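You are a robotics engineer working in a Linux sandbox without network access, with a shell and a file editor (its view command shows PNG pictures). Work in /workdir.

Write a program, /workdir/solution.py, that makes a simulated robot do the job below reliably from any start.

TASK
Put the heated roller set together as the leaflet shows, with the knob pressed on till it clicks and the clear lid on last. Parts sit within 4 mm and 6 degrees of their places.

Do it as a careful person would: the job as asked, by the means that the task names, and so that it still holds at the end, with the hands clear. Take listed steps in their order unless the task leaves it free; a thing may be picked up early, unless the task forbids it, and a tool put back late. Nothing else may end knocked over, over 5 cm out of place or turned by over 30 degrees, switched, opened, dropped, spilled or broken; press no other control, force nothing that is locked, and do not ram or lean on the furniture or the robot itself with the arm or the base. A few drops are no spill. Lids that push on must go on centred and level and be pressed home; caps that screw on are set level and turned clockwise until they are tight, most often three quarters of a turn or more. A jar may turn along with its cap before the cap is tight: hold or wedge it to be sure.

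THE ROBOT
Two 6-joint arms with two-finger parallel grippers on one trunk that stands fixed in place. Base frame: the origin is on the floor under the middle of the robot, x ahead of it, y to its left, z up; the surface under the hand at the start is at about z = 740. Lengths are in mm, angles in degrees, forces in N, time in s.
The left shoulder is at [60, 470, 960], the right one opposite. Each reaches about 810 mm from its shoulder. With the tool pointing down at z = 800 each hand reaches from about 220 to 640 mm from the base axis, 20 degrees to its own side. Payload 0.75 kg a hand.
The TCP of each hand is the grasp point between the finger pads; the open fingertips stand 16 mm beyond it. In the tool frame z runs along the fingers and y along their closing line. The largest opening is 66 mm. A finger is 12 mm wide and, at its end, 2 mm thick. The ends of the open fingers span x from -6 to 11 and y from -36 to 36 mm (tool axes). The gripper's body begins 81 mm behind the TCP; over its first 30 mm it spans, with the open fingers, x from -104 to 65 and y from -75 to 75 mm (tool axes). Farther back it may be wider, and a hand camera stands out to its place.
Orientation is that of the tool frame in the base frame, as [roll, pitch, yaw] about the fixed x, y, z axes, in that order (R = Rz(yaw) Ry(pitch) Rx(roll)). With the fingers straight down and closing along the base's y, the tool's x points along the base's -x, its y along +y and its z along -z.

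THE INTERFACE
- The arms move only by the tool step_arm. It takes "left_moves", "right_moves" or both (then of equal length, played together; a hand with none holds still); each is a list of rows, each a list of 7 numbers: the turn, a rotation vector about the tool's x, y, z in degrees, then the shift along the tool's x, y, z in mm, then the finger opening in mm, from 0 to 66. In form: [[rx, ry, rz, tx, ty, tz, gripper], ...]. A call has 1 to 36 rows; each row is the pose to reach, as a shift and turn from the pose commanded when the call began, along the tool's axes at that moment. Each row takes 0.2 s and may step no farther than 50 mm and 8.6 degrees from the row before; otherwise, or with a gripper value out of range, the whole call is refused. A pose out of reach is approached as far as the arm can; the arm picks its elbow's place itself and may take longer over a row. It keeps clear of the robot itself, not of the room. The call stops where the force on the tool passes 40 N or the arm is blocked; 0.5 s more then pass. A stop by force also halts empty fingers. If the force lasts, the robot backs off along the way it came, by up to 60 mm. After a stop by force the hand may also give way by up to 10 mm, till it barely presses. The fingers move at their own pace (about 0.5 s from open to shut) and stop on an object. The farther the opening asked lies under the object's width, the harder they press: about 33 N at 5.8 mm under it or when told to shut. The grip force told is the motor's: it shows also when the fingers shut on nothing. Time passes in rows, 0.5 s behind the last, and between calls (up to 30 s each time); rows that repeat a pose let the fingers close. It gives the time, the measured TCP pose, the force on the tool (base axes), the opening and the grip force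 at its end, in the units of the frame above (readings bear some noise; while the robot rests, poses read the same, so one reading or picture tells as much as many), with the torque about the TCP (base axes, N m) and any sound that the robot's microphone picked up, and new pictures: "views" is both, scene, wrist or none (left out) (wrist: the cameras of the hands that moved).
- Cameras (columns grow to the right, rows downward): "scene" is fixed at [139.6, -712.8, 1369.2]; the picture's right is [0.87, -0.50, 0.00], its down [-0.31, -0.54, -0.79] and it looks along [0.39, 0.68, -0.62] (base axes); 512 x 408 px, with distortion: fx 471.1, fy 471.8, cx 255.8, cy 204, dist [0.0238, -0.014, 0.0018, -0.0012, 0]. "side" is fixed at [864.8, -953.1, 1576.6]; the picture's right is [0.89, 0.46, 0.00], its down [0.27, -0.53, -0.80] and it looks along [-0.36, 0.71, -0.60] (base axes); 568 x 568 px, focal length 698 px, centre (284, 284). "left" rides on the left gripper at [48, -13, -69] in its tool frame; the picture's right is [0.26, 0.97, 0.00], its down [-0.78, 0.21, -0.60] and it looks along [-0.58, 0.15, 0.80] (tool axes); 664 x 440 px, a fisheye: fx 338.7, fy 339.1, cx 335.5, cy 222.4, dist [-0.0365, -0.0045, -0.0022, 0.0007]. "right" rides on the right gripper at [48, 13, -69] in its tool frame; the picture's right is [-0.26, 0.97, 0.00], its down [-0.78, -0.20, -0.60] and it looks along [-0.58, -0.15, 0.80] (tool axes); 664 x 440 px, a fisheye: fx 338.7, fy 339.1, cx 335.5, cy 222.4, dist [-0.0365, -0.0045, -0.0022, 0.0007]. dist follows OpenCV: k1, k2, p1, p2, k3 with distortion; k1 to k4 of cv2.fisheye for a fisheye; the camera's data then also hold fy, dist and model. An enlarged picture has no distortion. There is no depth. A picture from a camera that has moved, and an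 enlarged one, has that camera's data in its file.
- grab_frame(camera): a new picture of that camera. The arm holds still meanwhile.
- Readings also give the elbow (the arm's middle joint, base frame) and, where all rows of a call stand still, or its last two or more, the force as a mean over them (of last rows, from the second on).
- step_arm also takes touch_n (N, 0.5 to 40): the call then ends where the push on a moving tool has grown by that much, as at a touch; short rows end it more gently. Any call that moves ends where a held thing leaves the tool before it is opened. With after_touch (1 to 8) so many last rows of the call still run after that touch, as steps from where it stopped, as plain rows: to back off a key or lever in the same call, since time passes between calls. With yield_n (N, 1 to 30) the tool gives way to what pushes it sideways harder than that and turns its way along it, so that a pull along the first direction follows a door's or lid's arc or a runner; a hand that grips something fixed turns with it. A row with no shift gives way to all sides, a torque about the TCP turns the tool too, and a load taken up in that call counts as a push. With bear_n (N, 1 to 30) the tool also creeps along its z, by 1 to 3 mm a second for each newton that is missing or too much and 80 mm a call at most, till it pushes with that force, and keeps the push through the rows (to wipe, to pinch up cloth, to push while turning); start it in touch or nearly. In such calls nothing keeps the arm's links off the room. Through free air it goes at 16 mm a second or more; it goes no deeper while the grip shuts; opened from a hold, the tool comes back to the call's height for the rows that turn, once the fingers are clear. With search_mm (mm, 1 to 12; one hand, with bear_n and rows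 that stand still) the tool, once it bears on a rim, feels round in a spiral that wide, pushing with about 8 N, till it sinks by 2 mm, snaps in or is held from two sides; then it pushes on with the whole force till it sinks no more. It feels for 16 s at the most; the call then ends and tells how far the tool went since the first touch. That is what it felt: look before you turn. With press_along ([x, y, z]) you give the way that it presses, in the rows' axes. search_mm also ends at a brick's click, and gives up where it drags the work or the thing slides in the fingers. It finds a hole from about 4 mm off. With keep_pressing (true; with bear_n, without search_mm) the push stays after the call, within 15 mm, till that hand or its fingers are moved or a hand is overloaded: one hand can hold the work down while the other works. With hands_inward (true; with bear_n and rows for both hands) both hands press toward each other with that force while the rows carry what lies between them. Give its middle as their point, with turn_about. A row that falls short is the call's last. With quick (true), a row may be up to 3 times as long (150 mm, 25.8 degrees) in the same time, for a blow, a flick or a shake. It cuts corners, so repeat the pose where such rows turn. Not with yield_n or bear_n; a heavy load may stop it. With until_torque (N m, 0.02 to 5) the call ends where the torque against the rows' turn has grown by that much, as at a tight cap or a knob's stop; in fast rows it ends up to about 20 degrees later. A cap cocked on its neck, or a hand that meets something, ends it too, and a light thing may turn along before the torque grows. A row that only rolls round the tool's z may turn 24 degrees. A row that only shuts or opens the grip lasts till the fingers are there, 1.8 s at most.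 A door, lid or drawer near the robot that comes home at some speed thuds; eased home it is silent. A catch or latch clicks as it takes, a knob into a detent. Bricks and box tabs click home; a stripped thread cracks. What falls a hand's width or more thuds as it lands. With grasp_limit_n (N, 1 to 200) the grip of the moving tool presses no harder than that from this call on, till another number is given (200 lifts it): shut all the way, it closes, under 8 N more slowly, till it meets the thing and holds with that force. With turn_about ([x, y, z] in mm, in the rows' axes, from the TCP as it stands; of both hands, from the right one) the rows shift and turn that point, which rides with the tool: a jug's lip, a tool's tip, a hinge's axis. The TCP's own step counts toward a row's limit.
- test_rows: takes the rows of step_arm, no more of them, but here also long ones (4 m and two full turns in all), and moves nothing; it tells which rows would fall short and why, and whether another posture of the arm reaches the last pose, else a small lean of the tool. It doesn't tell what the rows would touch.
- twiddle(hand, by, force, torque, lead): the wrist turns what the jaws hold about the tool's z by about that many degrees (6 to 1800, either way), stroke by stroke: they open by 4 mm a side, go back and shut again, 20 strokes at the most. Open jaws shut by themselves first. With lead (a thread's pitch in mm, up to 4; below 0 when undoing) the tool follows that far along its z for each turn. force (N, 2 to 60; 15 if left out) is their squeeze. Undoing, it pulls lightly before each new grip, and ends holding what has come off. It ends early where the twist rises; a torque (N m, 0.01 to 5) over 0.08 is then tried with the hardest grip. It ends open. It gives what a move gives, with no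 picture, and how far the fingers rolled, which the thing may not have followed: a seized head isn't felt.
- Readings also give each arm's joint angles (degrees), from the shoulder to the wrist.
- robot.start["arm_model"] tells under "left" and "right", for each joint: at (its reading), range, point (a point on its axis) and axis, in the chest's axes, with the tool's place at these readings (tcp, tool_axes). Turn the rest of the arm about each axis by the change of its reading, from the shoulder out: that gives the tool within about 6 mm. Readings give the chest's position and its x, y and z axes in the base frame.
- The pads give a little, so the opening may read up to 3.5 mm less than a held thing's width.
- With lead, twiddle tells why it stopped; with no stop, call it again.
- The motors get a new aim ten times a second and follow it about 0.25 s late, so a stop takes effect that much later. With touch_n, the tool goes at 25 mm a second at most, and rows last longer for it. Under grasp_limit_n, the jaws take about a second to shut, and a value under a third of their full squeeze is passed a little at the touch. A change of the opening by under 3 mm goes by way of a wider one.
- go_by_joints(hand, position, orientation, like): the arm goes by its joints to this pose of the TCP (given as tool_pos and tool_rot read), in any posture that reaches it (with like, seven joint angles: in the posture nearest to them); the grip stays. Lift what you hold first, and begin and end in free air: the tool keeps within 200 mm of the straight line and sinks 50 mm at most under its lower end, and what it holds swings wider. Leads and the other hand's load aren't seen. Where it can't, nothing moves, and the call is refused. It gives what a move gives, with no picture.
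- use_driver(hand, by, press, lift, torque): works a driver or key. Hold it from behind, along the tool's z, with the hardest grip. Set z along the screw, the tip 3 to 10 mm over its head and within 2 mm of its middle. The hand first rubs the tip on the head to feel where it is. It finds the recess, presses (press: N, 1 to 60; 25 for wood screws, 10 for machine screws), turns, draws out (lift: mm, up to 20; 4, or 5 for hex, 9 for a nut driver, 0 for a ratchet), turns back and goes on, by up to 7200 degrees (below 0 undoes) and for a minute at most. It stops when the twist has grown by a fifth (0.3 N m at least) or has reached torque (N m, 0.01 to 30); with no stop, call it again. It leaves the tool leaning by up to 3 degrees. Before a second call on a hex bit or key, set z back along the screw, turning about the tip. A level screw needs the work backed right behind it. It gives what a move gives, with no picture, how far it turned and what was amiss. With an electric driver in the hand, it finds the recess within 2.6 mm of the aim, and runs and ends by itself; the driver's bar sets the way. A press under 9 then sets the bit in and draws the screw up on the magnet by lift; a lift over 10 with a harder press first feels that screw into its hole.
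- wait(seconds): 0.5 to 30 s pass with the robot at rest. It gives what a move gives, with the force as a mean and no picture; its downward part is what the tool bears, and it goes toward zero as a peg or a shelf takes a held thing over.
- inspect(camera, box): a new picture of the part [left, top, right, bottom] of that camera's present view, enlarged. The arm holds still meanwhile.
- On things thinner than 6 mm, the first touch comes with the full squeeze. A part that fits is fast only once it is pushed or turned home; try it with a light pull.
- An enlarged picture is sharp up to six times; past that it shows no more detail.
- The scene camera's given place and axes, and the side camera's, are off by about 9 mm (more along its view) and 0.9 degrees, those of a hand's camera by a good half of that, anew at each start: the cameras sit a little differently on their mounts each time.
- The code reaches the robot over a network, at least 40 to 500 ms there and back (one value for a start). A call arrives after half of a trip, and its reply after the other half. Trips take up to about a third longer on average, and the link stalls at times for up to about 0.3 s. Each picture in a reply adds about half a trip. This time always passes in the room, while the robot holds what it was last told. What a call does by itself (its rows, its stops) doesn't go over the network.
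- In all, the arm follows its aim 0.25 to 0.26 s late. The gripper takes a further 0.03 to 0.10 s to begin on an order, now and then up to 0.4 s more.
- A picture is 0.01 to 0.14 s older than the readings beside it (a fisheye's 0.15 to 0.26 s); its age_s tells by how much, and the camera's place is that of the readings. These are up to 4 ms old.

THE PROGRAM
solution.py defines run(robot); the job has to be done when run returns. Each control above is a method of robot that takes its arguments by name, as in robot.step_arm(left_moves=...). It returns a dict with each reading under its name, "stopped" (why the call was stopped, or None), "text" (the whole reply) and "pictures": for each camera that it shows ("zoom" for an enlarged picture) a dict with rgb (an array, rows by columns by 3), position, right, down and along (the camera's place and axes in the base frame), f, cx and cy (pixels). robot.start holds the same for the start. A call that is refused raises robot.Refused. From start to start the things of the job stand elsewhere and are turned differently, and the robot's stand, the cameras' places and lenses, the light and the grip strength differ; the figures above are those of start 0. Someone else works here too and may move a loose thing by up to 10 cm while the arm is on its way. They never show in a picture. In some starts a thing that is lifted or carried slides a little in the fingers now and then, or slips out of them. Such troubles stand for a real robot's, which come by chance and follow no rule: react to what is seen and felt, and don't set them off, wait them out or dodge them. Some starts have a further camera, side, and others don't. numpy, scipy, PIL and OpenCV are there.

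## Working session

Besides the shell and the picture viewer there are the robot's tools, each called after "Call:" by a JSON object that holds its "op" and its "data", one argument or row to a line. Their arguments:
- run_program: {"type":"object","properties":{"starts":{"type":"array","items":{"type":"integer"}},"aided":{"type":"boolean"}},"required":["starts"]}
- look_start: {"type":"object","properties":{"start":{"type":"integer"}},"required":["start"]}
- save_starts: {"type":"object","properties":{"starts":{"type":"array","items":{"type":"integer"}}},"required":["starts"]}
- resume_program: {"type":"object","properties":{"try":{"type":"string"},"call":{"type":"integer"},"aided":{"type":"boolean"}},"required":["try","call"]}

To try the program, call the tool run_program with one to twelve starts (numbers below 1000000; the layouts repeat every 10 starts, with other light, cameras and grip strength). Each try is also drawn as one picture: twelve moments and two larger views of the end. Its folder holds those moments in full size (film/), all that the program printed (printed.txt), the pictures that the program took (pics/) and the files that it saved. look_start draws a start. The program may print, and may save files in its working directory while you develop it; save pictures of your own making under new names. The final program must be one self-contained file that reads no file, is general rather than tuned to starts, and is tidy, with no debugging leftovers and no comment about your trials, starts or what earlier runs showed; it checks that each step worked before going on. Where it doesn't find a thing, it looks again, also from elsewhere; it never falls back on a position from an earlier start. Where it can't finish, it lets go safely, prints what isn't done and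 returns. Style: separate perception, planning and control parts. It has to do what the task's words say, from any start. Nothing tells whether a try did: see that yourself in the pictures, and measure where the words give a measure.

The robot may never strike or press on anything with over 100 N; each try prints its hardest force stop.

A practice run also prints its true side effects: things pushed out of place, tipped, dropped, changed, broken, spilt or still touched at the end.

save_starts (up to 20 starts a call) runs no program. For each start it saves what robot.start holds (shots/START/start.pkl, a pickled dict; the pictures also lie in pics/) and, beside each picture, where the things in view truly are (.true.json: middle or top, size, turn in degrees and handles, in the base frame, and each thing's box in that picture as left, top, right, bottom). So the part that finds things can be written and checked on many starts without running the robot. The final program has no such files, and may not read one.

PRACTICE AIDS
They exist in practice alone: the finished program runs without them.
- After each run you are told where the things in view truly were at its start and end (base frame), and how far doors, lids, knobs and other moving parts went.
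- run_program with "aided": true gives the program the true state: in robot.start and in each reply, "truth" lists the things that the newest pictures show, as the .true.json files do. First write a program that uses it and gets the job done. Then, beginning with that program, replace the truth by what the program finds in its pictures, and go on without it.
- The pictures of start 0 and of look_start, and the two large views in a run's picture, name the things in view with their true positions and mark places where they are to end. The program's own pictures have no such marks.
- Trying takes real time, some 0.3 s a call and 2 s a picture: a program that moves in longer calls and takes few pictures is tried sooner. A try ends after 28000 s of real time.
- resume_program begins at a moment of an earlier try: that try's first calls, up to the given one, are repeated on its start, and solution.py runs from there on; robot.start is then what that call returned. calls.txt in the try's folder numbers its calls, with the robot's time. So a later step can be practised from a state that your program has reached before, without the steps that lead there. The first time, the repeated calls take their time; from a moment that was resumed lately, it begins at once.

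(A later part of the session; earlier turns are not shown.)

```bash
cd /workdir; cat src/50_scene.py
```

```text
# ======================================================================================
# Perception: finding the parts on the bench
# ======================================================================================

def shade(rgb):
    """A colour as the logarithms of red over green, of blue over green and of its brightness."""
    return np.log(np.asarray(rgb, np.float32) + 4) @ np.float32([[1, 0, 1 / 3], [-1, -1, 1 / 3], [0, 1, 1 / 3]])


# Shades as against the mat's.
MAT_SHADE, BORDER_SHADE, TABLE_SHADE = np.float32([(0, 0, 0), (0.27, -0.45, 0.3), (0.06, -0.15, 0.4)])
SHADES = dict(purple=(0.36, 0.37, 0), teal=(-0.6, -0.18, -0.1), pink=(0.6, 0.06, 0), amber=(0.4, -0.85, -0.1),
              grey=(0.11, -0.13, 0.4), slate=(0.14, -0.03, -0.27), paper=(0.07, -0.22, 0.85))
SHADE_SCALE = np.float32([1, 1, 0.1])


def contrast(distance, inner, outer):
    """A template that gives the mean within the inner distance less the mean from there to the outer one."""
    inside, round_it = distance <= inner, (distance > inner) & (distance < outer)
    return inside / inside.sum() - round_it / round_it.sum()


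class Overview:
    """The bench as seen from above, put together from pictures; its rows run along the bench's x."""

    CELL = 2.5
    IN_THE_WAY = Shape([HEATER_BODY.pieces[0], box((-66, 74), (-108, 108), (0, 62))], step=50)

    def __init__(self, pictures, bench):
        self.pictures, self.frame, self.heater = pictures, bench.frame, bench.heater
        self.cells = level_grid(np.eye(4), np.arange(-310, 260, self.CELL), np.arange(-630, 570, self.CELL))
        bare = np.where(within(MAT, self.cells)[..., None], BORDER_SHADE, TABLE_SHADE)
        self.bare = blurred(np.where(within(MAT, self.cells, MAT_BORDER)[..., None], MAT_SHADE, bare), 1)
        likeness = self._merge(ground_level(self.cells) + 4, self._likeness)
        self.likeness = dict(zip(SHADES, np.moveaxis(likeness, -1, 0)))

    def _merge(self, level, measure):
        """A measure's mean over the pictures at a level; near and steep views count most."""
        points = apply(self.frame, self.cells + EZ * np.asarray(level)[..., None])
        local, total, weights = apply(inv(self.heater), points), 0.0, 0.01
        for picture in self.pictures:
            sight = picture.eye - points
            reach = norm(sight)
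            weight = picture.sample(picture.clear, points) * (sight[..., 2] / reach) ** 2 * np.minimum(300 / reach, 1) ** 2
            near = (weight > 0) & (norm(local) < 400)
            weight[near] *= ~self.IN_THE_WAY.hides(apply(inv(self.heater), picture.eye), local[near], 3.0)
            value, weight = measure(picture, points, weight)
            total, weights = total + value * np.float32(weight)[..., None], weights + weight
        return total / weights[..., None]

    def _likeness(self, picture, points, weight):
        """For each shade, how far a cell has gone toward it from the bare bench's, in this picture's light."""
        odd, weight = blurred(picture.sample(shade(picture.rgb), points), 0.7) - self.bare, weight * within(TABLE, self.cells, 2)
        sure = (weight > 0.1 * weight.max()) & (self.cells[..., 0] < MAT[0, 1])
        if sure.sum() < 500:
            return np.zeros(len(SHADES)), 0 * weight
        odd -= np.median(odd[sure], 0)
        plain = (sure & (norm(odd / (0.09, 0.09, 0.5)) < 1))[::4, ::4, None]
        odd -= cv2.resize(blurred(odd[::4, ::4] * plain, 5) / (blurred(plain, 5)[..., None] + 0.02), odd.shape[1::-1])
        odd *= SHADE_SCALE
        full = (np.float32(list(SHADES.values())) - self.bare[..., None, :]) * SHADE_SCALE
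        size, toward = np.einsum("...k,...k", full, full), np.einsum("...sk,...k->...s", full, odd)
        share = np.clip(toward / (size + 0.001), 0, 1.5)
        astray = (odd ** 2).sum(-1)[..., None] - 2 * share * toward + share ** 2 * size
        return np.minimum(share, 1) / (1 + (astray / (0.002 + 0.05 * size)) ** 2), weight

    def _matches(self, view, template, size, yaws, count, apart):
        """The best places for a template, as poses in the bench's frame."""
        steps = self.CELL * np.arange(-(size // self.CELL), size // self.CELL + 1)
        plane = level_grid(np.eye(4), steps, steps)
        scores = np.array([cv2.filter2D(np.float32(view), -1, np.float32(template(plane @ rot(EZ, yaw))), borderType=cv2.BORDER_CONSTANT)
                           for yaw in yaws])
        best, matches = scores.max(0), []
        for _ in range(count):
            at = np.unravel_index(best.argmax(), best.shape)
            matches.append((best[at], pose(self.cells[at], rot(EZ, yaws[scores[:, at[0], at[1]].argmax()]))))
            best[norm(self.cells - self.cells[at]) < apart] = -np.inf
        return matches

    def spots(self, kind, count):
        """Places on the ground where parts of a kind may be, with how much they look like it; best first."""
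        def beyond(points):
            return (np.abs(points[..., :2]) - (kind.width / 2, kind.length / 2)).max(-1)

        def bright_lines(picture, points, weight):
            bright = picture.evened.mean(-1)
            return picture.sample(ramp(bright - cv2.medianBlur(bright, 5), 0, 0.04), points)[..., None], weight

        if kind is LID:
            view = 4 * blurred(self._merge(MAT_LEVEL + 78, bright_lines), 1)
            matches = self._matches(view, lambda p: contrast(np.abs(beyond(p) + 1), 4, 12), 165, range(0, 180, 3), count, 12)
        elif kind is RACK:
            matches = self._matches(self.likeness["grey"], lambda p: contrast(beyond(p), 0, 10), 65, range(0, 180, 10), count, 40)
        else:
            matches = self._matches(self.likeness[kind.colour], lambda p: contrast(norm(p), kind.width / 2, 45), 50, [0], count, 30)
        return [(score, self.frame @ shifted(T, EZ * ground_level(T[:3, 3]))) for score, T in matches]

    def leaflet(self):
        """The pose of the leaflet's foot in the bench's frame."""
        def foot(points):
            beyond = np.maximum(np.abs(points[..., 0] - 15) - 15, np.abs(points[..., 1]) - LEAFLET_WIDTH / 2)
            return contrast(np.where(points[..., 0] < 30, beyond, np.inf), 0, 25)

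        view = self.likeness["paper"] * (self.cells[..., 0] > MAT[0, 1])
        return shifted(self._matches(view, foot, 260, range(-16, 17, 2), 1, 0)[0][1], EZ * TABLE_LEVEL)


def best_views(pictures, point, radius, count):
    """The pictures that show a place best, from different sides."""
    around = point + box((-radius, radius), (-radius, radius), (0, 20))
    sights = np.array([picture.eye - point for picture in pictures])
    worth = np.array([picture.shows(around).mean() ** 2 * picture.focal[0] for picture in pictures]) * sights[:, 2] / norm(sights) ** 2
    chosen = []
    while len(chosen) < count and worth.max() > 0.15:
        chosen.append(worth.argmax())
        worth = worth * ramp(angle(sights, sights[chosen[-1]]), 0.1, 20)
    return [pictures[k] for k in chosen]


LOOSE, IN_PLACE = (10, 10, 4, 10, 10, 20), (2, 2, 2, 3, 3, 4)
SEATED = np.array([3.2, 2.6, 4.5])


def best_fit(kind, starts, pictures, spread):
    """The pose, of those reached from these starts, that fits best; and the share of its outline that does."""
    fits = sorted((fit_pose(kind.features, T, pictures, (10, 6, 4), spread) for T in starts), key=lambda fit: -fit[1])
    return max((fit_pose(kind.features, T, pictures, (5, 3, 2, 1.5), spread) for T, _ in fits[:3]), key=lambda fit: fit[1])


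def find_pose(kind, spot, pictures):
    """How a part lies at a spot on the ground, of all the ways it can; and the share of its outline that fits."""
    turns = [spot[:3, :3]] if kind is LID else [spot[:3, :3] @ rot(EZ, yaw) for yaw in (0, -12, 12)] if kind is RACK else kind.rests
    T, share = best_fit(kind, [kind.standing_on(spot[:3, 3], R) for R in turns], pictures, LOOSE)
    if share < 0.85:
        T, share = best_fit(kind, [T] + [shifted(T, 14 * way) for way in disc(1, 0, sides=6)], pictures, LOOSE)
    return T, share


class Part:
    """A part as last seen; its place is the one in the heater that it has been put into, if any."""

    def __init__(self, kind, T, share):
        self.kind, self.share, self.place, self.examined = kind, share, None, False
        self.move_to(T)

    def move_to(self, T):
        """Takes a pose; a round part's turn about its own axis is chosen so that its x lies level."""
        axis = T[:3, 2]
        if self.kind.round:
            across = np.cross(EZ, axis) if abs(axis[2]) < 0.99 else np.cross(EY, axis)
            T = pose(T[:3, 3], np.stack([unit(across), np.cross(axis, unit(across)), axis], 1))
        self.pose, self.middle = T, T[:3, 3]

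    def overlaps(self, other):
        mine = apply(inv(other.pose) @ self.pose, self.kind.shape.edge)
        return (other.kind.shape.distance(mine) < -4).any() or norm(self.middle - other.middle) < 15

    def __str__(self):
        return "%s at %s" % (self.kind.name, self.middle.round().astype(int))


def agreement(kind, T, pictures):
    """The share of a part's outline that fits in the better pictures, each being allowed its own small error."""
    shares = [fit_pose(kind.features, T, [picture], (3, 2, 1.5), (1, 1, 1, 1, 1, 1))[1] for picture in pictures]
    return float(np.mean(sorted(shares)[len(shares) // 2 - 1:] if len(shares) > 2 else shares or [0]))


def refit(kind, T, pictures, spread):
    """Fits a pose that is nearly known, and searches round it if that doesn't do."""
    if not pictures:
        return T, 0.0
    fit = fit_pose(kind.features, T, pictures, (6, 4, 3, 2, 1.5, 1.5), spread, prior=T)
    if fit[1] < 0.7:
        starts = [shifted(T, 8 * way) for way in np.r_[np.eye(3), -np.eye(3)]]
        other = best_fit(kind, starts, pictures, spread)
        fit = other if other[1] > fit[1] + 0.1 else fit
    return unspun(fit[0], T) if kind.round else fit[0], agreement(kind, fit[0], pictures) if len(pictures) > 1 else fit[1]


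def find_parts(overview, bench, former):
    """Adds to the bench the parts that it lacks, from among the overview's spots and the parts' former poses."""
    for kind, count in bench.missing().items():
        views, found = [picture.behind(bench.parts) for picture in overview.pictures], []

        def consider(part, score):
            doubts = sum(other.kind is kind and norm(other.middle - part.middle) < 10 for other in bench.doubted)
            worth = part.share + 0.3 * score - 0.1 * doubts
            rivals = [entry for entry in found if entry[1].overlaps(part)]
            if not any(part.overlaps(other) for other in bench.parts) and all(worth > entry[0] for entry in rivals):
                found[:] = [entry for entry in found if entry not in rivals] + [(worth, part)]

        for old in (part for part in former if part.kind is kind and count):
            pictures = best_views(views, old.middle, 0.6 * kind.radius, 5)
            consider(Part(kind, *refit(kind, old.pose, pictures, LOOSE)) if pictures else Part(kind, old.pose, 0.65), 0.2)
        for score, spot in overview.spots(kind, count + 4) if count else []:
            pictures = best_views(views, spot[:3, 3], 0.6 * kind.radius, 5)
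            if score > 0.15 and pictures and sum(worth > 0.95 for worth, _ in found) < count:
                consider(Part(kind, *find_pose(kind, spot, pictures)), score)
        bench.parts += [part for worth, part in sorted(found, key=lambda entry: -entry[0])[:count] if worth > 0.7]


def find_seated(pictures, bench):
    """Adds to the bench the coloured parts that are seen sitting in open places."""
    for place in bench.open_places():
        kind, T = PLACES[place][0], bench.pose_of(place)
        if kind.colour in TINTS and bench.missing()[kind]:
            views = best_views([picture.behind(bench.parts) for picture in pictures], T[:3, 3], 0.6 * kind.radius, 3)
            part = Part(kind, *refit(kind, T, views, IN_PLACE))
            if part.share > 0.7 and bench.sits(part, place):
                part.place = place
                bench.parts.append(part)


def knob_pose(T, pictures):
    """The knob's pose from close views: it may stand askew, and only its hole tells its ends apart."""
    tilts = [turn_between(EZ, EZ + 0.45 * way) for way in disc(1, 0, sides=6)]
    T, share = best_fit(KNOB, [T] + [pose(T[:3, 3], R) for R in KNOB.rests[:7] + tilts], pictures, LOOSE)
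    hole_on_top = 0.0
    for picture, end in itertools.product(pictures, (1, -1)):
        hole, face = (apply(T, disc(radius, end * KNOB.height / 2)) for radius in (1.8, 7.5))
        facing = ramp(end * T[:3, 2] @ unit(picture.eye - hole[0]), 0.25, 0.6) * picture.shows(face).all()
        darkness = 1 - picture.sample(picture.rgb, hole).mean() / max(1, picture.sample(picture.rgb, face).mean())
        hole_on_top += end * facing * np.clip(darkness - 0.1, -0.1, 0.2)
    return refit(KNOB, T @ pose(R=ON_HEAD) if hole_on_top > 0 else T, pictures, LOOSE)


def edges_met(kind, T, picture):
    """For each point on a part's visible edges, how clearly the picture has an edge there."""
    _, _, miss, strength, blur, _ = map(np.concatenate, zip(*[find_edges(picture, feature, T, 1.5) for feature in kind.features]))
    return strength * (np.abs(miss) < 2.5 * blur)


def pose_in_hand(kind, expected, picture):
    """A held part's pose in the tool frame, and the share of its edges that fit; it can slide and turn on the pads."""
    R = np.kron(np.eye(2), picture.tool[:3, :3])
    spread = R @ np.diag(np.square([6, 1.0, 6, 2, 10, 2])) @ R.T
    count = max(1, len(edges_met(kind, picture.tool @ expected, picture)))

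    def fit(start, reaches):
        T, _ = fit_pose(kind.features, start, [picture], reaches, spread)
        met = edges_met(kind, T, picture)
        return unspun(T, start) if kind.round else T, met.sum() / max(count, len(met))

    T, share = fit(picture.tool @ expected, (3, 2, 1.5, 1.5))
    if share < 0.8:
        down = -picture.tool[2, :3] * (1, 0, 1)
        starts = [pose(slide * down, rot(EY, turn)) for slide in range(0, 36, 5) for turn in (-10, 0, 10)]
        starts += [pose(slide * EX) for slide in (-6, 6)] + list(spin(EY, [-70, -55, -40, -25, 25, 40, 55, 70]))
        rough = sorted((fit(picture.tool @ start @ expected, (5, 3, 2)) for start in starts), key=lambda found: -found[1])
        other = max((fit(start, (3, 2, 1.5, 1.5)) for start, _ in rough[:4]), key=lambda found: found[1])
        print('     ', offset(T, other[0]).round(1), '%.2f -> %.2f' % (share, other[1])) if other[1] > share + 0.04 else None  #D
        T, share = other if other[1] > max(share + 0.1, 0.55) else (T, share)
    return inv(picture.tool) @ T, share


class Bench:
    """What is known of the bench: where it lies, and where the heater, the leaflet and the parts are."""

    def __init__(self, heater):
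        self.frame = self.heater = heater
        self.leaflet, self.parts, self.doubted = None, [], []

    def pieces(self, without=()):
        """All that stands on the bench, as convex pieces; until it has been looked over, all that may."""
        local = [box(*TABLE, [TABLE_LEVEL]), box(*MAT, [MAT_LEVEL]), BASKET, WALL]
        foot, half = self.leaflet, LEAFLET_WIDTH / 2 + 3
        if foot is None:
            local.append(box(*TABLE, [MAT_LEVEL + LID.height]))
            foot, half = pose((115, 0, TABLE_LEVEL)), 350
        local += [apply(foot, box((x - 3, 2 * LEAFLET_DEPTH), (-half, half), [LEAFLET_SLOPE * (x + 8)])) for x in np.arange(0, LEAFLET_DEPTH, 8)]
        return ([apply(self.frame, piece) for piece in local] + [apply(self.heater, piece) for piece in HEATER_PIECES] + PLATFORM.pieces
                + [apply(part.pose, piece) for part in self.parts if part not in without for piece in part.kind.shape.pieces])

    def others(self, part=None):
        return [other for other in self.parts if other is not part]

    def loose(self, kind=None):
        return [part for part in self.parts if part.place is None and kind in (None, part.kind)]

    def placed(self):
        return [part for part in self.parts if part.place is not None]

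    def missing(self):
        """How many parts of each kind aren't known of."""
        return {kind: sum(k is kind for k, _ in PLACES) - sum(part.kind is kind for part in self.parts)
                for kind in (LID, LARGE, MEDIUM, SMALL, CLIP, RACK, KNOB)}

    def open_places(self):
        return [place for place in range(len(PLACES)) if all(part.place != place for part in self.parts)]

    def pose_of(self, place):
        """Where a part has to go; the clips' places go with the rack as it lies."""
        kind, T = PLACES[place]
        for rack in self.parts:
            if kind is CLIP and rack.kind is RACK and rack.place is not None:
                off = offset(self.pose_of(rack.place), rack.pose)
                return shifted(self.heater @ T, off[:3] * (1, 1, 0))
        return self.heater @ T

    def move_heater(self, heater):
        """Takes a new pose of the heater, and of the parts in it."""
        heater = pose((*heater[:2, 3], self.heater[2, 3]), rot(EZ, heading(heater[:3, 0])))
        for part in self.placed():
            part.move_to(heater @ inv(self.heater) @ part.pose)
        self.heater = heater

    def on_ground(self, point):
        local = apply(inv(self.frame), point)
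        return apply(self.frame, [*local[:2], ground_level(local)])

    def sits(self, part, place):
        """Whether a part lies in a place, well within what is allowed."""
        return bool((part.kind.misfit(part.pose, self.pose_of(place)) < SEATED).all())
```

```bash
cd /workdir; cat src/60_planning.py src/70_control.py
```

```text
# ======================================================================================
# Planning
# ======================================================================================

class Relief:
    """The height of whatever stands at each place, to keep the hands above it."""

    CORNER, SIZE = np.array([-150.0, -800.0]), (1100, 1600)

    def __init__(self, pieces):
        self.pieces, self.maps = sorted(pieces, key=lambda piece: piece[:, 2].max()), {}

    def _map(self, margin):
        if margin not in self.maps:
            heights = self.maps[margin] = np.zeros(self.SIZE, np.float32)
            for piece in self.pieces:
                outline = cv2.convexHull(np.round(piece[:, 1::-1] - self.CORNER[::-1]).astype(np.int32))
                cv2.fillConvexPoly(heights, outline, piece[:, 2].max())
                cv2.polylines(heights, [outline], True, piece[:, 2].max(), max(1, 2 * margin))
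        return self.maps[margin]

    def height(self, points, margin=0):
        cells = np.clip(np.round(points[..., :2] - self.CORNER).astype(int), 0, np.array(self.SIZE) - 1)
        return self._map(margin)[cells[..., 0], cells[..., 1]]

    def gap(self, poses, points, margin):
        """For each pose, how far the points are above all things, these grown sideways by the margin."""
        placed = points @ poses[..., :3, :3].swapaxes(-1, -2) + poses[..., None, :3, 3]
        return (placed[..., 2] - self.height(placed, margin)).min(-1)


def eased(t):
    return 0.5 - 0.5 * np.cos(np.pi * np.clip(t, 0, 1))


def plan_swing(model, start, goal, points, relief):
    """A path of joint positions, arched as high as is needed to keep the points clear."""
    def arch(t, lift):
        delay = 0.15 if lift else 0.0
        rise = lift * eased(np.minimum(t, 1 - t) / 0.3)
        path = start + np.outer(eased((t - delay) / (1 - 2 * delay)), goal - start) + np.outer(rise, [0, -1, 0, 0, 0.8, 0])
        return np.clip(path, np.minimum(JOINT_LOW, np.minimum(start, goal)), np.maximum(JOINT_HIGH, np.maximum(start, goal)))

    t, options = np.linspace(0, 1, 61), []
    ends = relief.gap(model.tool(np.array([start, goal])), points, 14)
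    wanted = np.minimum(16, np.minimum(ends[0] - 2 + 150 * t ** 2, ends[1] - 2 + 150 * (1 - t) ** 2))
    for lift in (0, 3, 6, 10, 15, 21, 28):
        tools = model.tool(arch(t, lift))
        options.append((min(0, (relief.gap(tools, points, 14) - wanted).min()), -lift, offset(tools[:-1], tools[1:])))
        if options[-1][0] == 0:
            break
    _, lift, steps = max(options, key=lambda option: option[:2])
    rows = len(steps) * max(norm(steps[:, :3]).max() / 42, norm(steps[:, 3:]).max() / 7.8)
    return arch(np.linspace(0, 1, max(3, int(rows) + 1) + 1)[1:], -lift)


def plan_path(model, start, goal, points, relief):
    """A path of joint positions that rises clear of all things, swings over them and comes down at the goal."""
    def rise(q):
        T = model.tool(q)
        height = np.clip(8 - relief.gap(T, points, 14), 0, 130)
        steps = eased(np.linspace(0, 1, int(np.ceil(height / 20)) + 1))
        return np.clip(model.joints(shifted(T, np.outer(height * steps, EZ))), np.minimum(JOINT_LOW, q), np.maximum(JOINT_HIGH, q))

    up, down = rise(start), rise(goal)[::-1]
    return np.r_[up[1:], plan_swing(model, up[-1], down[0], points, relief), down[1:]]


def strain(q):
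    """What a posture costs: more as the elbow straightens or the wrist lines up, and without bound out of range."""
    cost = 6 * ramp(q[..., 2], 58, 20) ** 3 + 1.5 * ramp(q[..., 4], 32, 14) ** 2 + 0.5 * ramp(joint_room(q), 8, 0)
    return np.where(joint_room(q) > 0, cost, np.inf)


STAND_OFF, PICK_ROOM = 55.0, 11.0
EXTRA_MOVE, AWKWARD = 3.0, 9.0


def hold_cost(model, kind, tools, relief, picking):
    """What it costs to pick up a part, or to put it in its place, with the tool at each of these poses."""
    flat, cost = tools.reshape(-1, 4, 4), np.full(tools.size // 16, np.inf)
    near = norm(flat[:, :3, 3] - HAND * flat[:, :3, 2] - shoulder(model.side)) < 630
    live = np.flatnonzero(near & (flat[:, 2, 2] < -0.2))
    back = [0, 0.3, 1] if picking else [0]
    stages = [flat[live] @ pose(-STAND_OFF * share * EZ) for share in back]
    q = model.joints(np.array([stages[0], stages[-1], shifted(flat[live], EZ * (40 if picking else kind.entry + 12))]))
    cost[live] = (0.6 if picking else 1.0) * strain(q[0]) + 0.25 * strain(q[1:]).sum(0)
    cost[live[np.abs(q - q[0]).max((0, 2)) > 50]] = np.inf
    points = hand_points(model.side, kind.grip_width + PICK_ROOM if picking else kind.release_opening)
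    live = live[np.isfinite(cost[live])]
    for margin, height, price in ((7, 2.5, 0.6), (4, 2.0, 1.5), (2, 1.0, 3.0), (1, 0.5, np.inf)):
        gap = np.min([relief.gap(flat[live] @ pose(-STAND_OFF * share * EZ), points, margin) for share in back], 0)
        live = live[gap < height]
        cost[live] += price
    return cost.reshape(tools.shape[:-2])


class Station:
    """A pose of a part, with the best way for each arm to hold it there in each grip."""

    def __init__(self, models, kind, goal, relief):
        tools = (goal.pose @ kind.twins) @ kind.grips[:, None]
        costs = np.array([hold_cost(model, kind, tools, relief, goal.on_ground) for model in models])
        self.goal, self.tool = goal, tools[np.arange(len(tools)), costs.argmin(2)]
        self.cost = costs.min(2) + kind.grip_cost / 2 + goal.cost


def free_spots(bench, kind, relief, count):
    """Places on the mat, spread over it, where a part can be set down."""
    cells = level_grid(np.eye(4), np.arange(*MAT[0], 10), np.arange(*MAT[1], 10), MAT_LEVEL).reshape(-1, 3)
    spots = apply(bench.frame, cells[within(MAT, cells, min(kind.radius, 60))])
    spots = spots[relief.height(spots, int(np.hypot(kind.width, kind.length) / 2) + 12) < spots[:, 2] + 2]
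    chosen, worth = [], -norm(spots - apply(bench.heater, (-180, -60, MAT_LEVEL)))
    while len(chosen) < count and np.isfinite(worth).any():
        chosen.append(spots[worth.argmax()])
        worth[norm(spots - chosen[-1]) < 45] = -np.inf
    return chosen


Goal = collections.namedtuple("Goal", "pose on_ground cost")
Move = collections.namedtuple("Move", "cost part arm tool end", defaults=(None, None, None))


def goals_in_place(bench, place):
    return [Goal(bench.pose_of(place) @ slant, False, cost) for slant, cost in PLACES[place][0].slants]


def goals_on_mat(bench, kind, relief, turns, count):
    return [Goal(kind.standing_on(spot, R), True, 0.0) for spot in free_spots(bench, kind, relief, count) for R in turns]


def plan_moves(models, bench, part, goals, ignoring=()):
    """The first move of the cheapest way to get a part to one of the goals, by way of the mat where that is better."""
    kind, relief = part.kind, Relief(bench.pieces(without=[part, *ignoring]))
    start = Station(models, kind, Goal(part.pose, True, 0.0), relief)
    ends = [(Station(models, kind, goal, relief), 0.0) for goal in goals if np.isfinite(start.cost).any()]
    if not any(np.isfinite(end.cost).any() for end, _ in ends):
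        return Move(np.inf, part)

    def onward(station):
        return min(((station.cost + end.cost).min() + rest, k) for k, (end, rest) in enumerate(ends))

    for good_enough, turns, count in ((EXTRA_MOVE + 1.5, kind.uprights, 14), (4 * EXTRA_MOVE, kind.rests, 4)):
        if onward(start)[0] > good_enough:
            stops = [Station(models, kind, goal, relief) for goal in goals_on_mat(bench, kind, relief, turns, count)]
            ends += [(stop, onward(stop)[0] + EXTRA_MOVE) for stop in stops]
    cost, k = onward(start)
    best = np.unravel_index((start.cost + ends[k][0].cost).argmin(), start.cost.shape)
    return Move(cost, part, best[0], start.tool[best], ends[k][0].goal)


def with_room(models, bench, move, goals, depth=2):
    """This move, or that of a loose neighbour out of the hand's way where that makes it much easier."""
    part = move.part
    near = sorted((other for other in bench.loose() if other is not part), key=lambda other: norm(other.middle - part.middle))
    for count, neighbour in enumerate(near[:8] if depth and move.cost > AWKWARD else [], 1):
        freed = plan_moves(models, bench, part, goals, ignoring=near[:count])
        if freed.cost + EXTRA_MOVE < move.cost:
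            hand = hand_points(models[freed.arm].side, FULL_OPENING)
            room = Relief(bench.pieces() + [apply(freed.tool, np.r_[hand, hand - STAND_OFF * EZ])])
            spots = goals_on_mat(bench, neighbour.kind, room, neighbour.kind.uprights, 10)
            away = with_room(models, bench, plan_moves(models, bench, neighbour, spots), spots, depth - 1)
            return min(move, away._replace(cost=away.cost + EXTRA_MOVE + freed.cost), key=lambda option: option.cost)
    return move


LOOK_TURNS = np.array([hand_turn(bearing, lean, roll) for lean in (0, 12, 24, 36, 48)
                       for bearing in (range(0, 360, 30) if lean else [0]) for roll in range(0, 360, 30)])
LINE_OF_SIGHT = unit(np.array([0, -0.2, 1.0]))


def viewpoints(model, target, distances):
    """Joint angles at which the camera has the target in the clear part of its picture."""
    aim = np.array([apply(model.mount, d * LINE_OF_SIGHT) for d in distances])
    tools = pose(target - np.einsum("nij,dj->dni", LOOK_TURNS, aim), LOOK_TURNS).reshape(-1, 4, 4)
    q = model.joints(tools)
    return q[(joint_room(q) > 2) & (q[:, 2] > 28)]


def close_views(model, now, middle, radius, relief, count):
    """Joint angles from which to see a thing well, near the present ones and from different sides."""
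    q = viewpoints(model, middle, np.array([170, 210, 260]) + radius / 2)
    q = q[relief.gap(model.tool(q), hand_points(model.side, FULL_OPENING), 14) > 12]
    sights = model.camera(q)[:, :3, 3] - middle
    line = middle + np.linspace(0.15, 1, 30)[:, None, None] * sights
    hidden = (relief.height(line, 6) > line[..., 2]).any(0)
    cost, chosen = np.abs(angle(sights, EZ) - 30) / 10 + norm(sights) / 60 + 5 * hidden, []
    for _ in range(count if len(q) else 0):
        best = (cost + np.abs(q - now).max(1) / 30).argmin()
        now, cost = q[best], cost + 6 * ramp(angle(sights, sights[best]), 45, 15)
        chosen.append(now)
    return chosen


def lookouts(side):
    """Joint angles from which an arm sees the middle of the bench from high up."""
    return [inverse(side, pose((x, SIDE_SIGN[side] * y, TABLE_HEIGHT + 300), hand_turn(0))) for x, y in ((400, 100), (330, 40), (420, 250))]


SURVEYS = [[(320, 130, 0), (450, 130, 0), (530, 240, 0), (560, 380, 0), (450, 390, 0), (320, 390, 0)],
           [(360, 60, -40), (500, 170, -70), (520, 300, -100), (520, 450, 40), (400, 470, 20), (300, 260, -60)],
           [(400, 40, 30), (510, 170, 20), (540, 300, 70), (560, 430, -40), (430, 310, -140), (300, 330, 60)]]


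def survey_views(model, bench, round_number):
    """Joint angles from which an arm sees its half of the bench; other ones in each of three rounds."""
    side = SIDE_SIGN[model.side]
    q = np.array([model.joints(pose((x, side * y, bench.frame[2, 3] + 217), hand_turn(side * bearing)))
                  for x, y, bearing in SURVEYS[round_number % len(SURVEYS)]])
    return q[joint_room(q) > 0]


def calibration_views(model, heater, count):
    """Views of the deck that together tell most about the arm's errors."""
    q = viewpoints(model, heater[:3, 3], (230, 280, 340))
    cameras, tools = model.camera(q), model.tool(q)
    q = q[(angle(cameras[:, :3, 3] - heater[:3, 3], EZ) < 48) & (tools[:, 2, 3] > heater[2, 3] + 125)
          & (apply(inv(heater), tools[:, :3, 3])[:, 0] < 40) & (np.abs(tools[:, 1, 3]) < 400)]
    seen = inv(model.camera(q)) @ heater
    changed = [ArmModel(model.side, model.errors + 0.01 * e) for e in np.diag(ArmModel.SPREAD)]
    J = np.stack([sighting_error(m, q, heater, seen) / 0.01 for m in changed], -1)
    gains, known, chosen = J.swapaxes(1, 2) @ J, np.eye(len(changed)), []
    for _ in range(count):
        chosen.append(np.trace(np.linalg.inv(known + gains), axis1=1, axis2=2).argmin())
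        known = known + gains[chosen[-1]]
    return sorted(q[chosen], key=lambda joints: abs(joints[5] + 170))


# ======================================================================================
# Control
# ======================================================================================

class Stopped(Exception):
    """A move was refused, or ended early on force or because the load left the hand."""


class Lag:
    """Learns how far each joint comes to rest from its aim, through friction and sag."""

    FRICTION = np.array([0.3, 0.8, 0.5, 0.12, 0.15, 0.3])
    SPREAD = np.outer([0.25, 0.7, 0.45, 0.2, 0.25, 0.25], [0.8, 0.4, 1.4, 0.3])
    LEVER = np.array([12.0, 10.0, 6.0, 3.0, 3.0, 3.0])
    AIM_NOISE = np.array([0.7, 0.7, 0.7, 0.15, 0.15, 0.15])

    def __init__(self, side):
        self.side = side
        self.weights = np.outer(-self.FRICTION, [0, 1, 0, 0])
        self.doubt = np.array([np.diag(s ** 2) for s in self.SPREAD])

    def _terms(self, q, way):
        load = jacobian(self.side, q)[2] / self.LEVER
        return np.c_[np.ones(6), way, load, way * np.abs(load)]

    def expect(self, q, way):
        """The lag at q after moving each joint up (1) or down (-1); 0 gives the middle of its play."""
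        return (self._terms(q, way) * self.weights).sum(1)

    def learn(self, q, way, lag):
        noise = 0.08 ** 2 + np.linalg.inv(jacobian(self.side, q)) ** 2 @ self.AIM_NOISE ** 2
        for j, terms in enumerate(self._terms(q, way)):
            if way[j]:
                self.doubt[j] += np.diag((0.05 * self.SPREAD[j]) ** 2)
                gain = self.doubt[j] @ terms / (terms @ self.doubt[j] @ terms + noise[j])
                self.weights[j] += gain * np.clip(lag[j] - terms @ self.weights[j], -0.8, 0.8)
                self.doubt[j] -= np.outer(gain, terms @ self.doubt[j])


class Arm:
    """Moves one arm to true poses, making up for its joints' lag, and takes its pictures."""

    ROW_SHIFT, ROW_TURN, ROWS_A_CALL = 45.0, 8.0, 36
    STIFFNESS = np.array([0.75, 4.6, 4.0, 0.25, 0.75, 0.2])  # N m a degree
    NOTICEABLE = np.array([0.03, 0.06, 0.1, 0.1, 0.1, 0.25])

    def __init__(self, robot, side):
        self.robot, self.side, self.model, self.lag = robot, side, ArmModel(side), Lag(side)
        self.opening, self.clicked = FULL_OPENING, False
        self._read(robot.start)
        self.aim, self.aim_known = self.joints, False

    def _read(self, reply):
        """Takes in a reply; the finely read tool position sharpens the rounded joint angles."""
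        self.reply = reply
        q = np.delete(np.array(reply[self.side + "_joint angles"], float), 2)
        J = jacobian(self.side, q)[:3]
        miss = reply[self.side + "_tool_pos"] - forward(self.side, q)[:3, 3]
        self.joints = q + J.T @ np.linalg.solve(J @ J.T + 4.0 * np.eye(3), miss)
        self.width = float(reply[self.side + "_gripper_width"])
        self.force = np.array(reply[self.side + "_force"], float)
        self.clicked |= any(sound in str(reply.get("heard")) for sound in ("snap", "click"))

    def _call(self, control, **arguments):
        try:
            return getattr(self.robot, control)(**arguments)
        except self.robot.Refused as refusal:
            raise Stopped(str(refusal)) from refusal

    @property
    def tool(self):
        return self.model.tool(self.joints)

    @property
    def empty(self):
        return self.width < 0.8

    def regain(self, q):
        """Goes to q by an absolute command, which makes the commanded pose known again."""
        T = forward(self.side, q)
        angles = Rotation.from_matrix(T[:3, :3]).as_euler("xyz", degrees=True)
        self._read(self._call("go_by_joints", hand=self.side, position=T[:3, 3].tolist(), orientation=angles.tolist(),
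                              like=np.insert(q, 2, 0).tolist()))
        self.aim, self.aim_known = q, True

    def come_free(self):
        """After a stop: rises a little, and makes the commanded pose known again."""
        up = self.tool[2, :3]
        rows = [[0, 0, 0, *(height * up).tolist(), self.opening] for height in (6, 14, 22, 28)]
        self._read(self._call("step_arm", **{self.side + "_moves": rows}))
        self.regain(np.clip(self.joints - self.lag.expect(self.joints, np.zeros(6)), JOINT_LOW, JOINT_HIGH))

    def _send(self, aims, openings, **options):
        """Plays motor aims as rows, split where a step or a call would be too long."""
        rows, last = [], self.aim
        for aim, opening in zip(aims, openings):
            step = offset(forward(self.side, last), forward(self.side, aim))
            parts = int(max(norm(step[:3]) / self.ROW_SHIFT, norm(step[3:]) / self.ROW_TURN)) + 1
            rows += [(q, opening) for q in np.linspace(last, aim, parts + 1)[1:]]
            last = aim
        for k in range(0, len(rows), self.ROWS_A_CALL):
            chunk, origin = rows[k:k + self.ROWS_A_CALL], inv(forward(self.side, self.aim))
            steps = origin @ forward(self.side, np.array([q for q, _ in chunk]))
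            moves = np.c_[rotvec(steps), steps[:, :3, 3], [opening for _, opening in chunk]]
            self._read(self._call("step_arm", **{self.side + "_moves": moves.tolist()}, **options))
            self.aim, self.opening = chunk[-1]
            if self.reply["stopped"]:
                self.aim, self.aim_known = self.joints, False
                raise Stopped(self.reply["stopped"])

    def follow(self, path, opening=None, free=True, **options):
        """Runs through joint positions, one a row, leading each moving joint by its lag."""
        start = last = self.joints
        aims, way = [], np.zeros(6)
        for q in path:
            moving = np.abs(q - last) > self.NOTICEABLE
            way, last = np.where(moving, np.sign(q - last), way), np.where(moving, q, last)
            aims.append(q - self.lag.expect(q, way))
        self._send(aims, np.broadcast_to(self.opening if opening is None else opening, len(aims)).tolist(), **options)
        if free and self.aim_known:
            self.lag.learn(self.joints, way * (np.abs(path[-1] - start) > self.NOTICEABLE), self.joints - self.aim)

    def glide(self, T, step=15.0, opening=None, **options):
        """Goes to T in a straight line, about a step a row."""
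        way = offset(self.tool, T)
        rows = max(2, int(max(norm(way[:3]) / step, norm(way[3:]) / 4)) + 1)
        share = eased(np.arange(1, rows + 1) / rows)
        self.follow(self.model.joints(nudged(self.tool, share[:, None] * way)), opening, **options)

    def settle(self, T, leeway, frame=np.eye(4), tries=8):
        """Corrects until a frame on the tool is within the leeway (across, in height, in turn) of T."""
        scale = 1 / np.array(leeway, float)[[0, 0, 1, 2, 2, 2]]
        for left in range(tries, -1, -1):
            miss = offset(self.tool @ frame, T) * scale
            worst = max(norm(miss[:2]), abs(miss[2]), norm(miss[3:]))
            if worst < 1 or not left:
                return worst < 1
            J = jacobian(self.side, self.joints, frame) * scale[:, None]
            change = np.linalg.solve(J.T @ J + 0.3 * np.eye(6), J.T @ miss)
            moved = np.abs(change) > self.NOTICEABLE
            J[:, ~moved] = 0
            change = np.linalg.solve(J.T @ J + 0.1 * np.eye(6), J.T @ miss)
            self.follow([self.joints + change] * 2)

    def wiggle(self, T, radius):
        """Circles round a pose, so that a part that bears on a rim finds its way in."""
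        self.follow(self.model.joints(shifted(T, np.r_[disc(radius, 0, sides=8), [(radius, 0, 0), (0, 0, 0)]])), free=False)

    def bear(self, frame, force):
        """Pushes straight down through a frame on the tool with about this force, and with none sideways."""
        q, lever = self.joints, np.degrees(jacobian(self.side, self.joints, frame)[2]) / 1000
        way = np.sign(self.model.joints(shifted(self.tool, -EZ)) - q) * (force > 0)
        aim = q - self.lag.expect(q, way) - force * lever / self.STIFFNESS
        self._send(np.linspace(self.aim, aim, 4)[1:], [self.opening] * 3)

    def set_opening(self, opening):
        self._send([self.aim], [opening])

    def look(self):
        """A picture from the hand's camera, once the arm has come to rest."""
        self._send([self.aim], [self.opening], views="wrist")
        return Picture(self.reply["pictures"][self.side], self.model, self.joints, self.width)

    def zoom(self, picture, point, radius):
        """What lies within the radius of a point, enlarged from the view that this picture has."""
        size = np.array(picture.rgb.shape[1::-1])
        half = int(np.clip(radius * picture.focal[0] / norm(point - picture.eye), 40, size[1] / 2))
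        corner = np.clip(picture.project(point) - half, 0, size - 2 * half).astype(int)
        reply = self._call("inspect", camera=self.side, box=[int(v) for v in (*corner, *(corner + 2 * half))])
        return Picture(reply["pictures"]["zoom"], self.model, self.joints, self.width)
```

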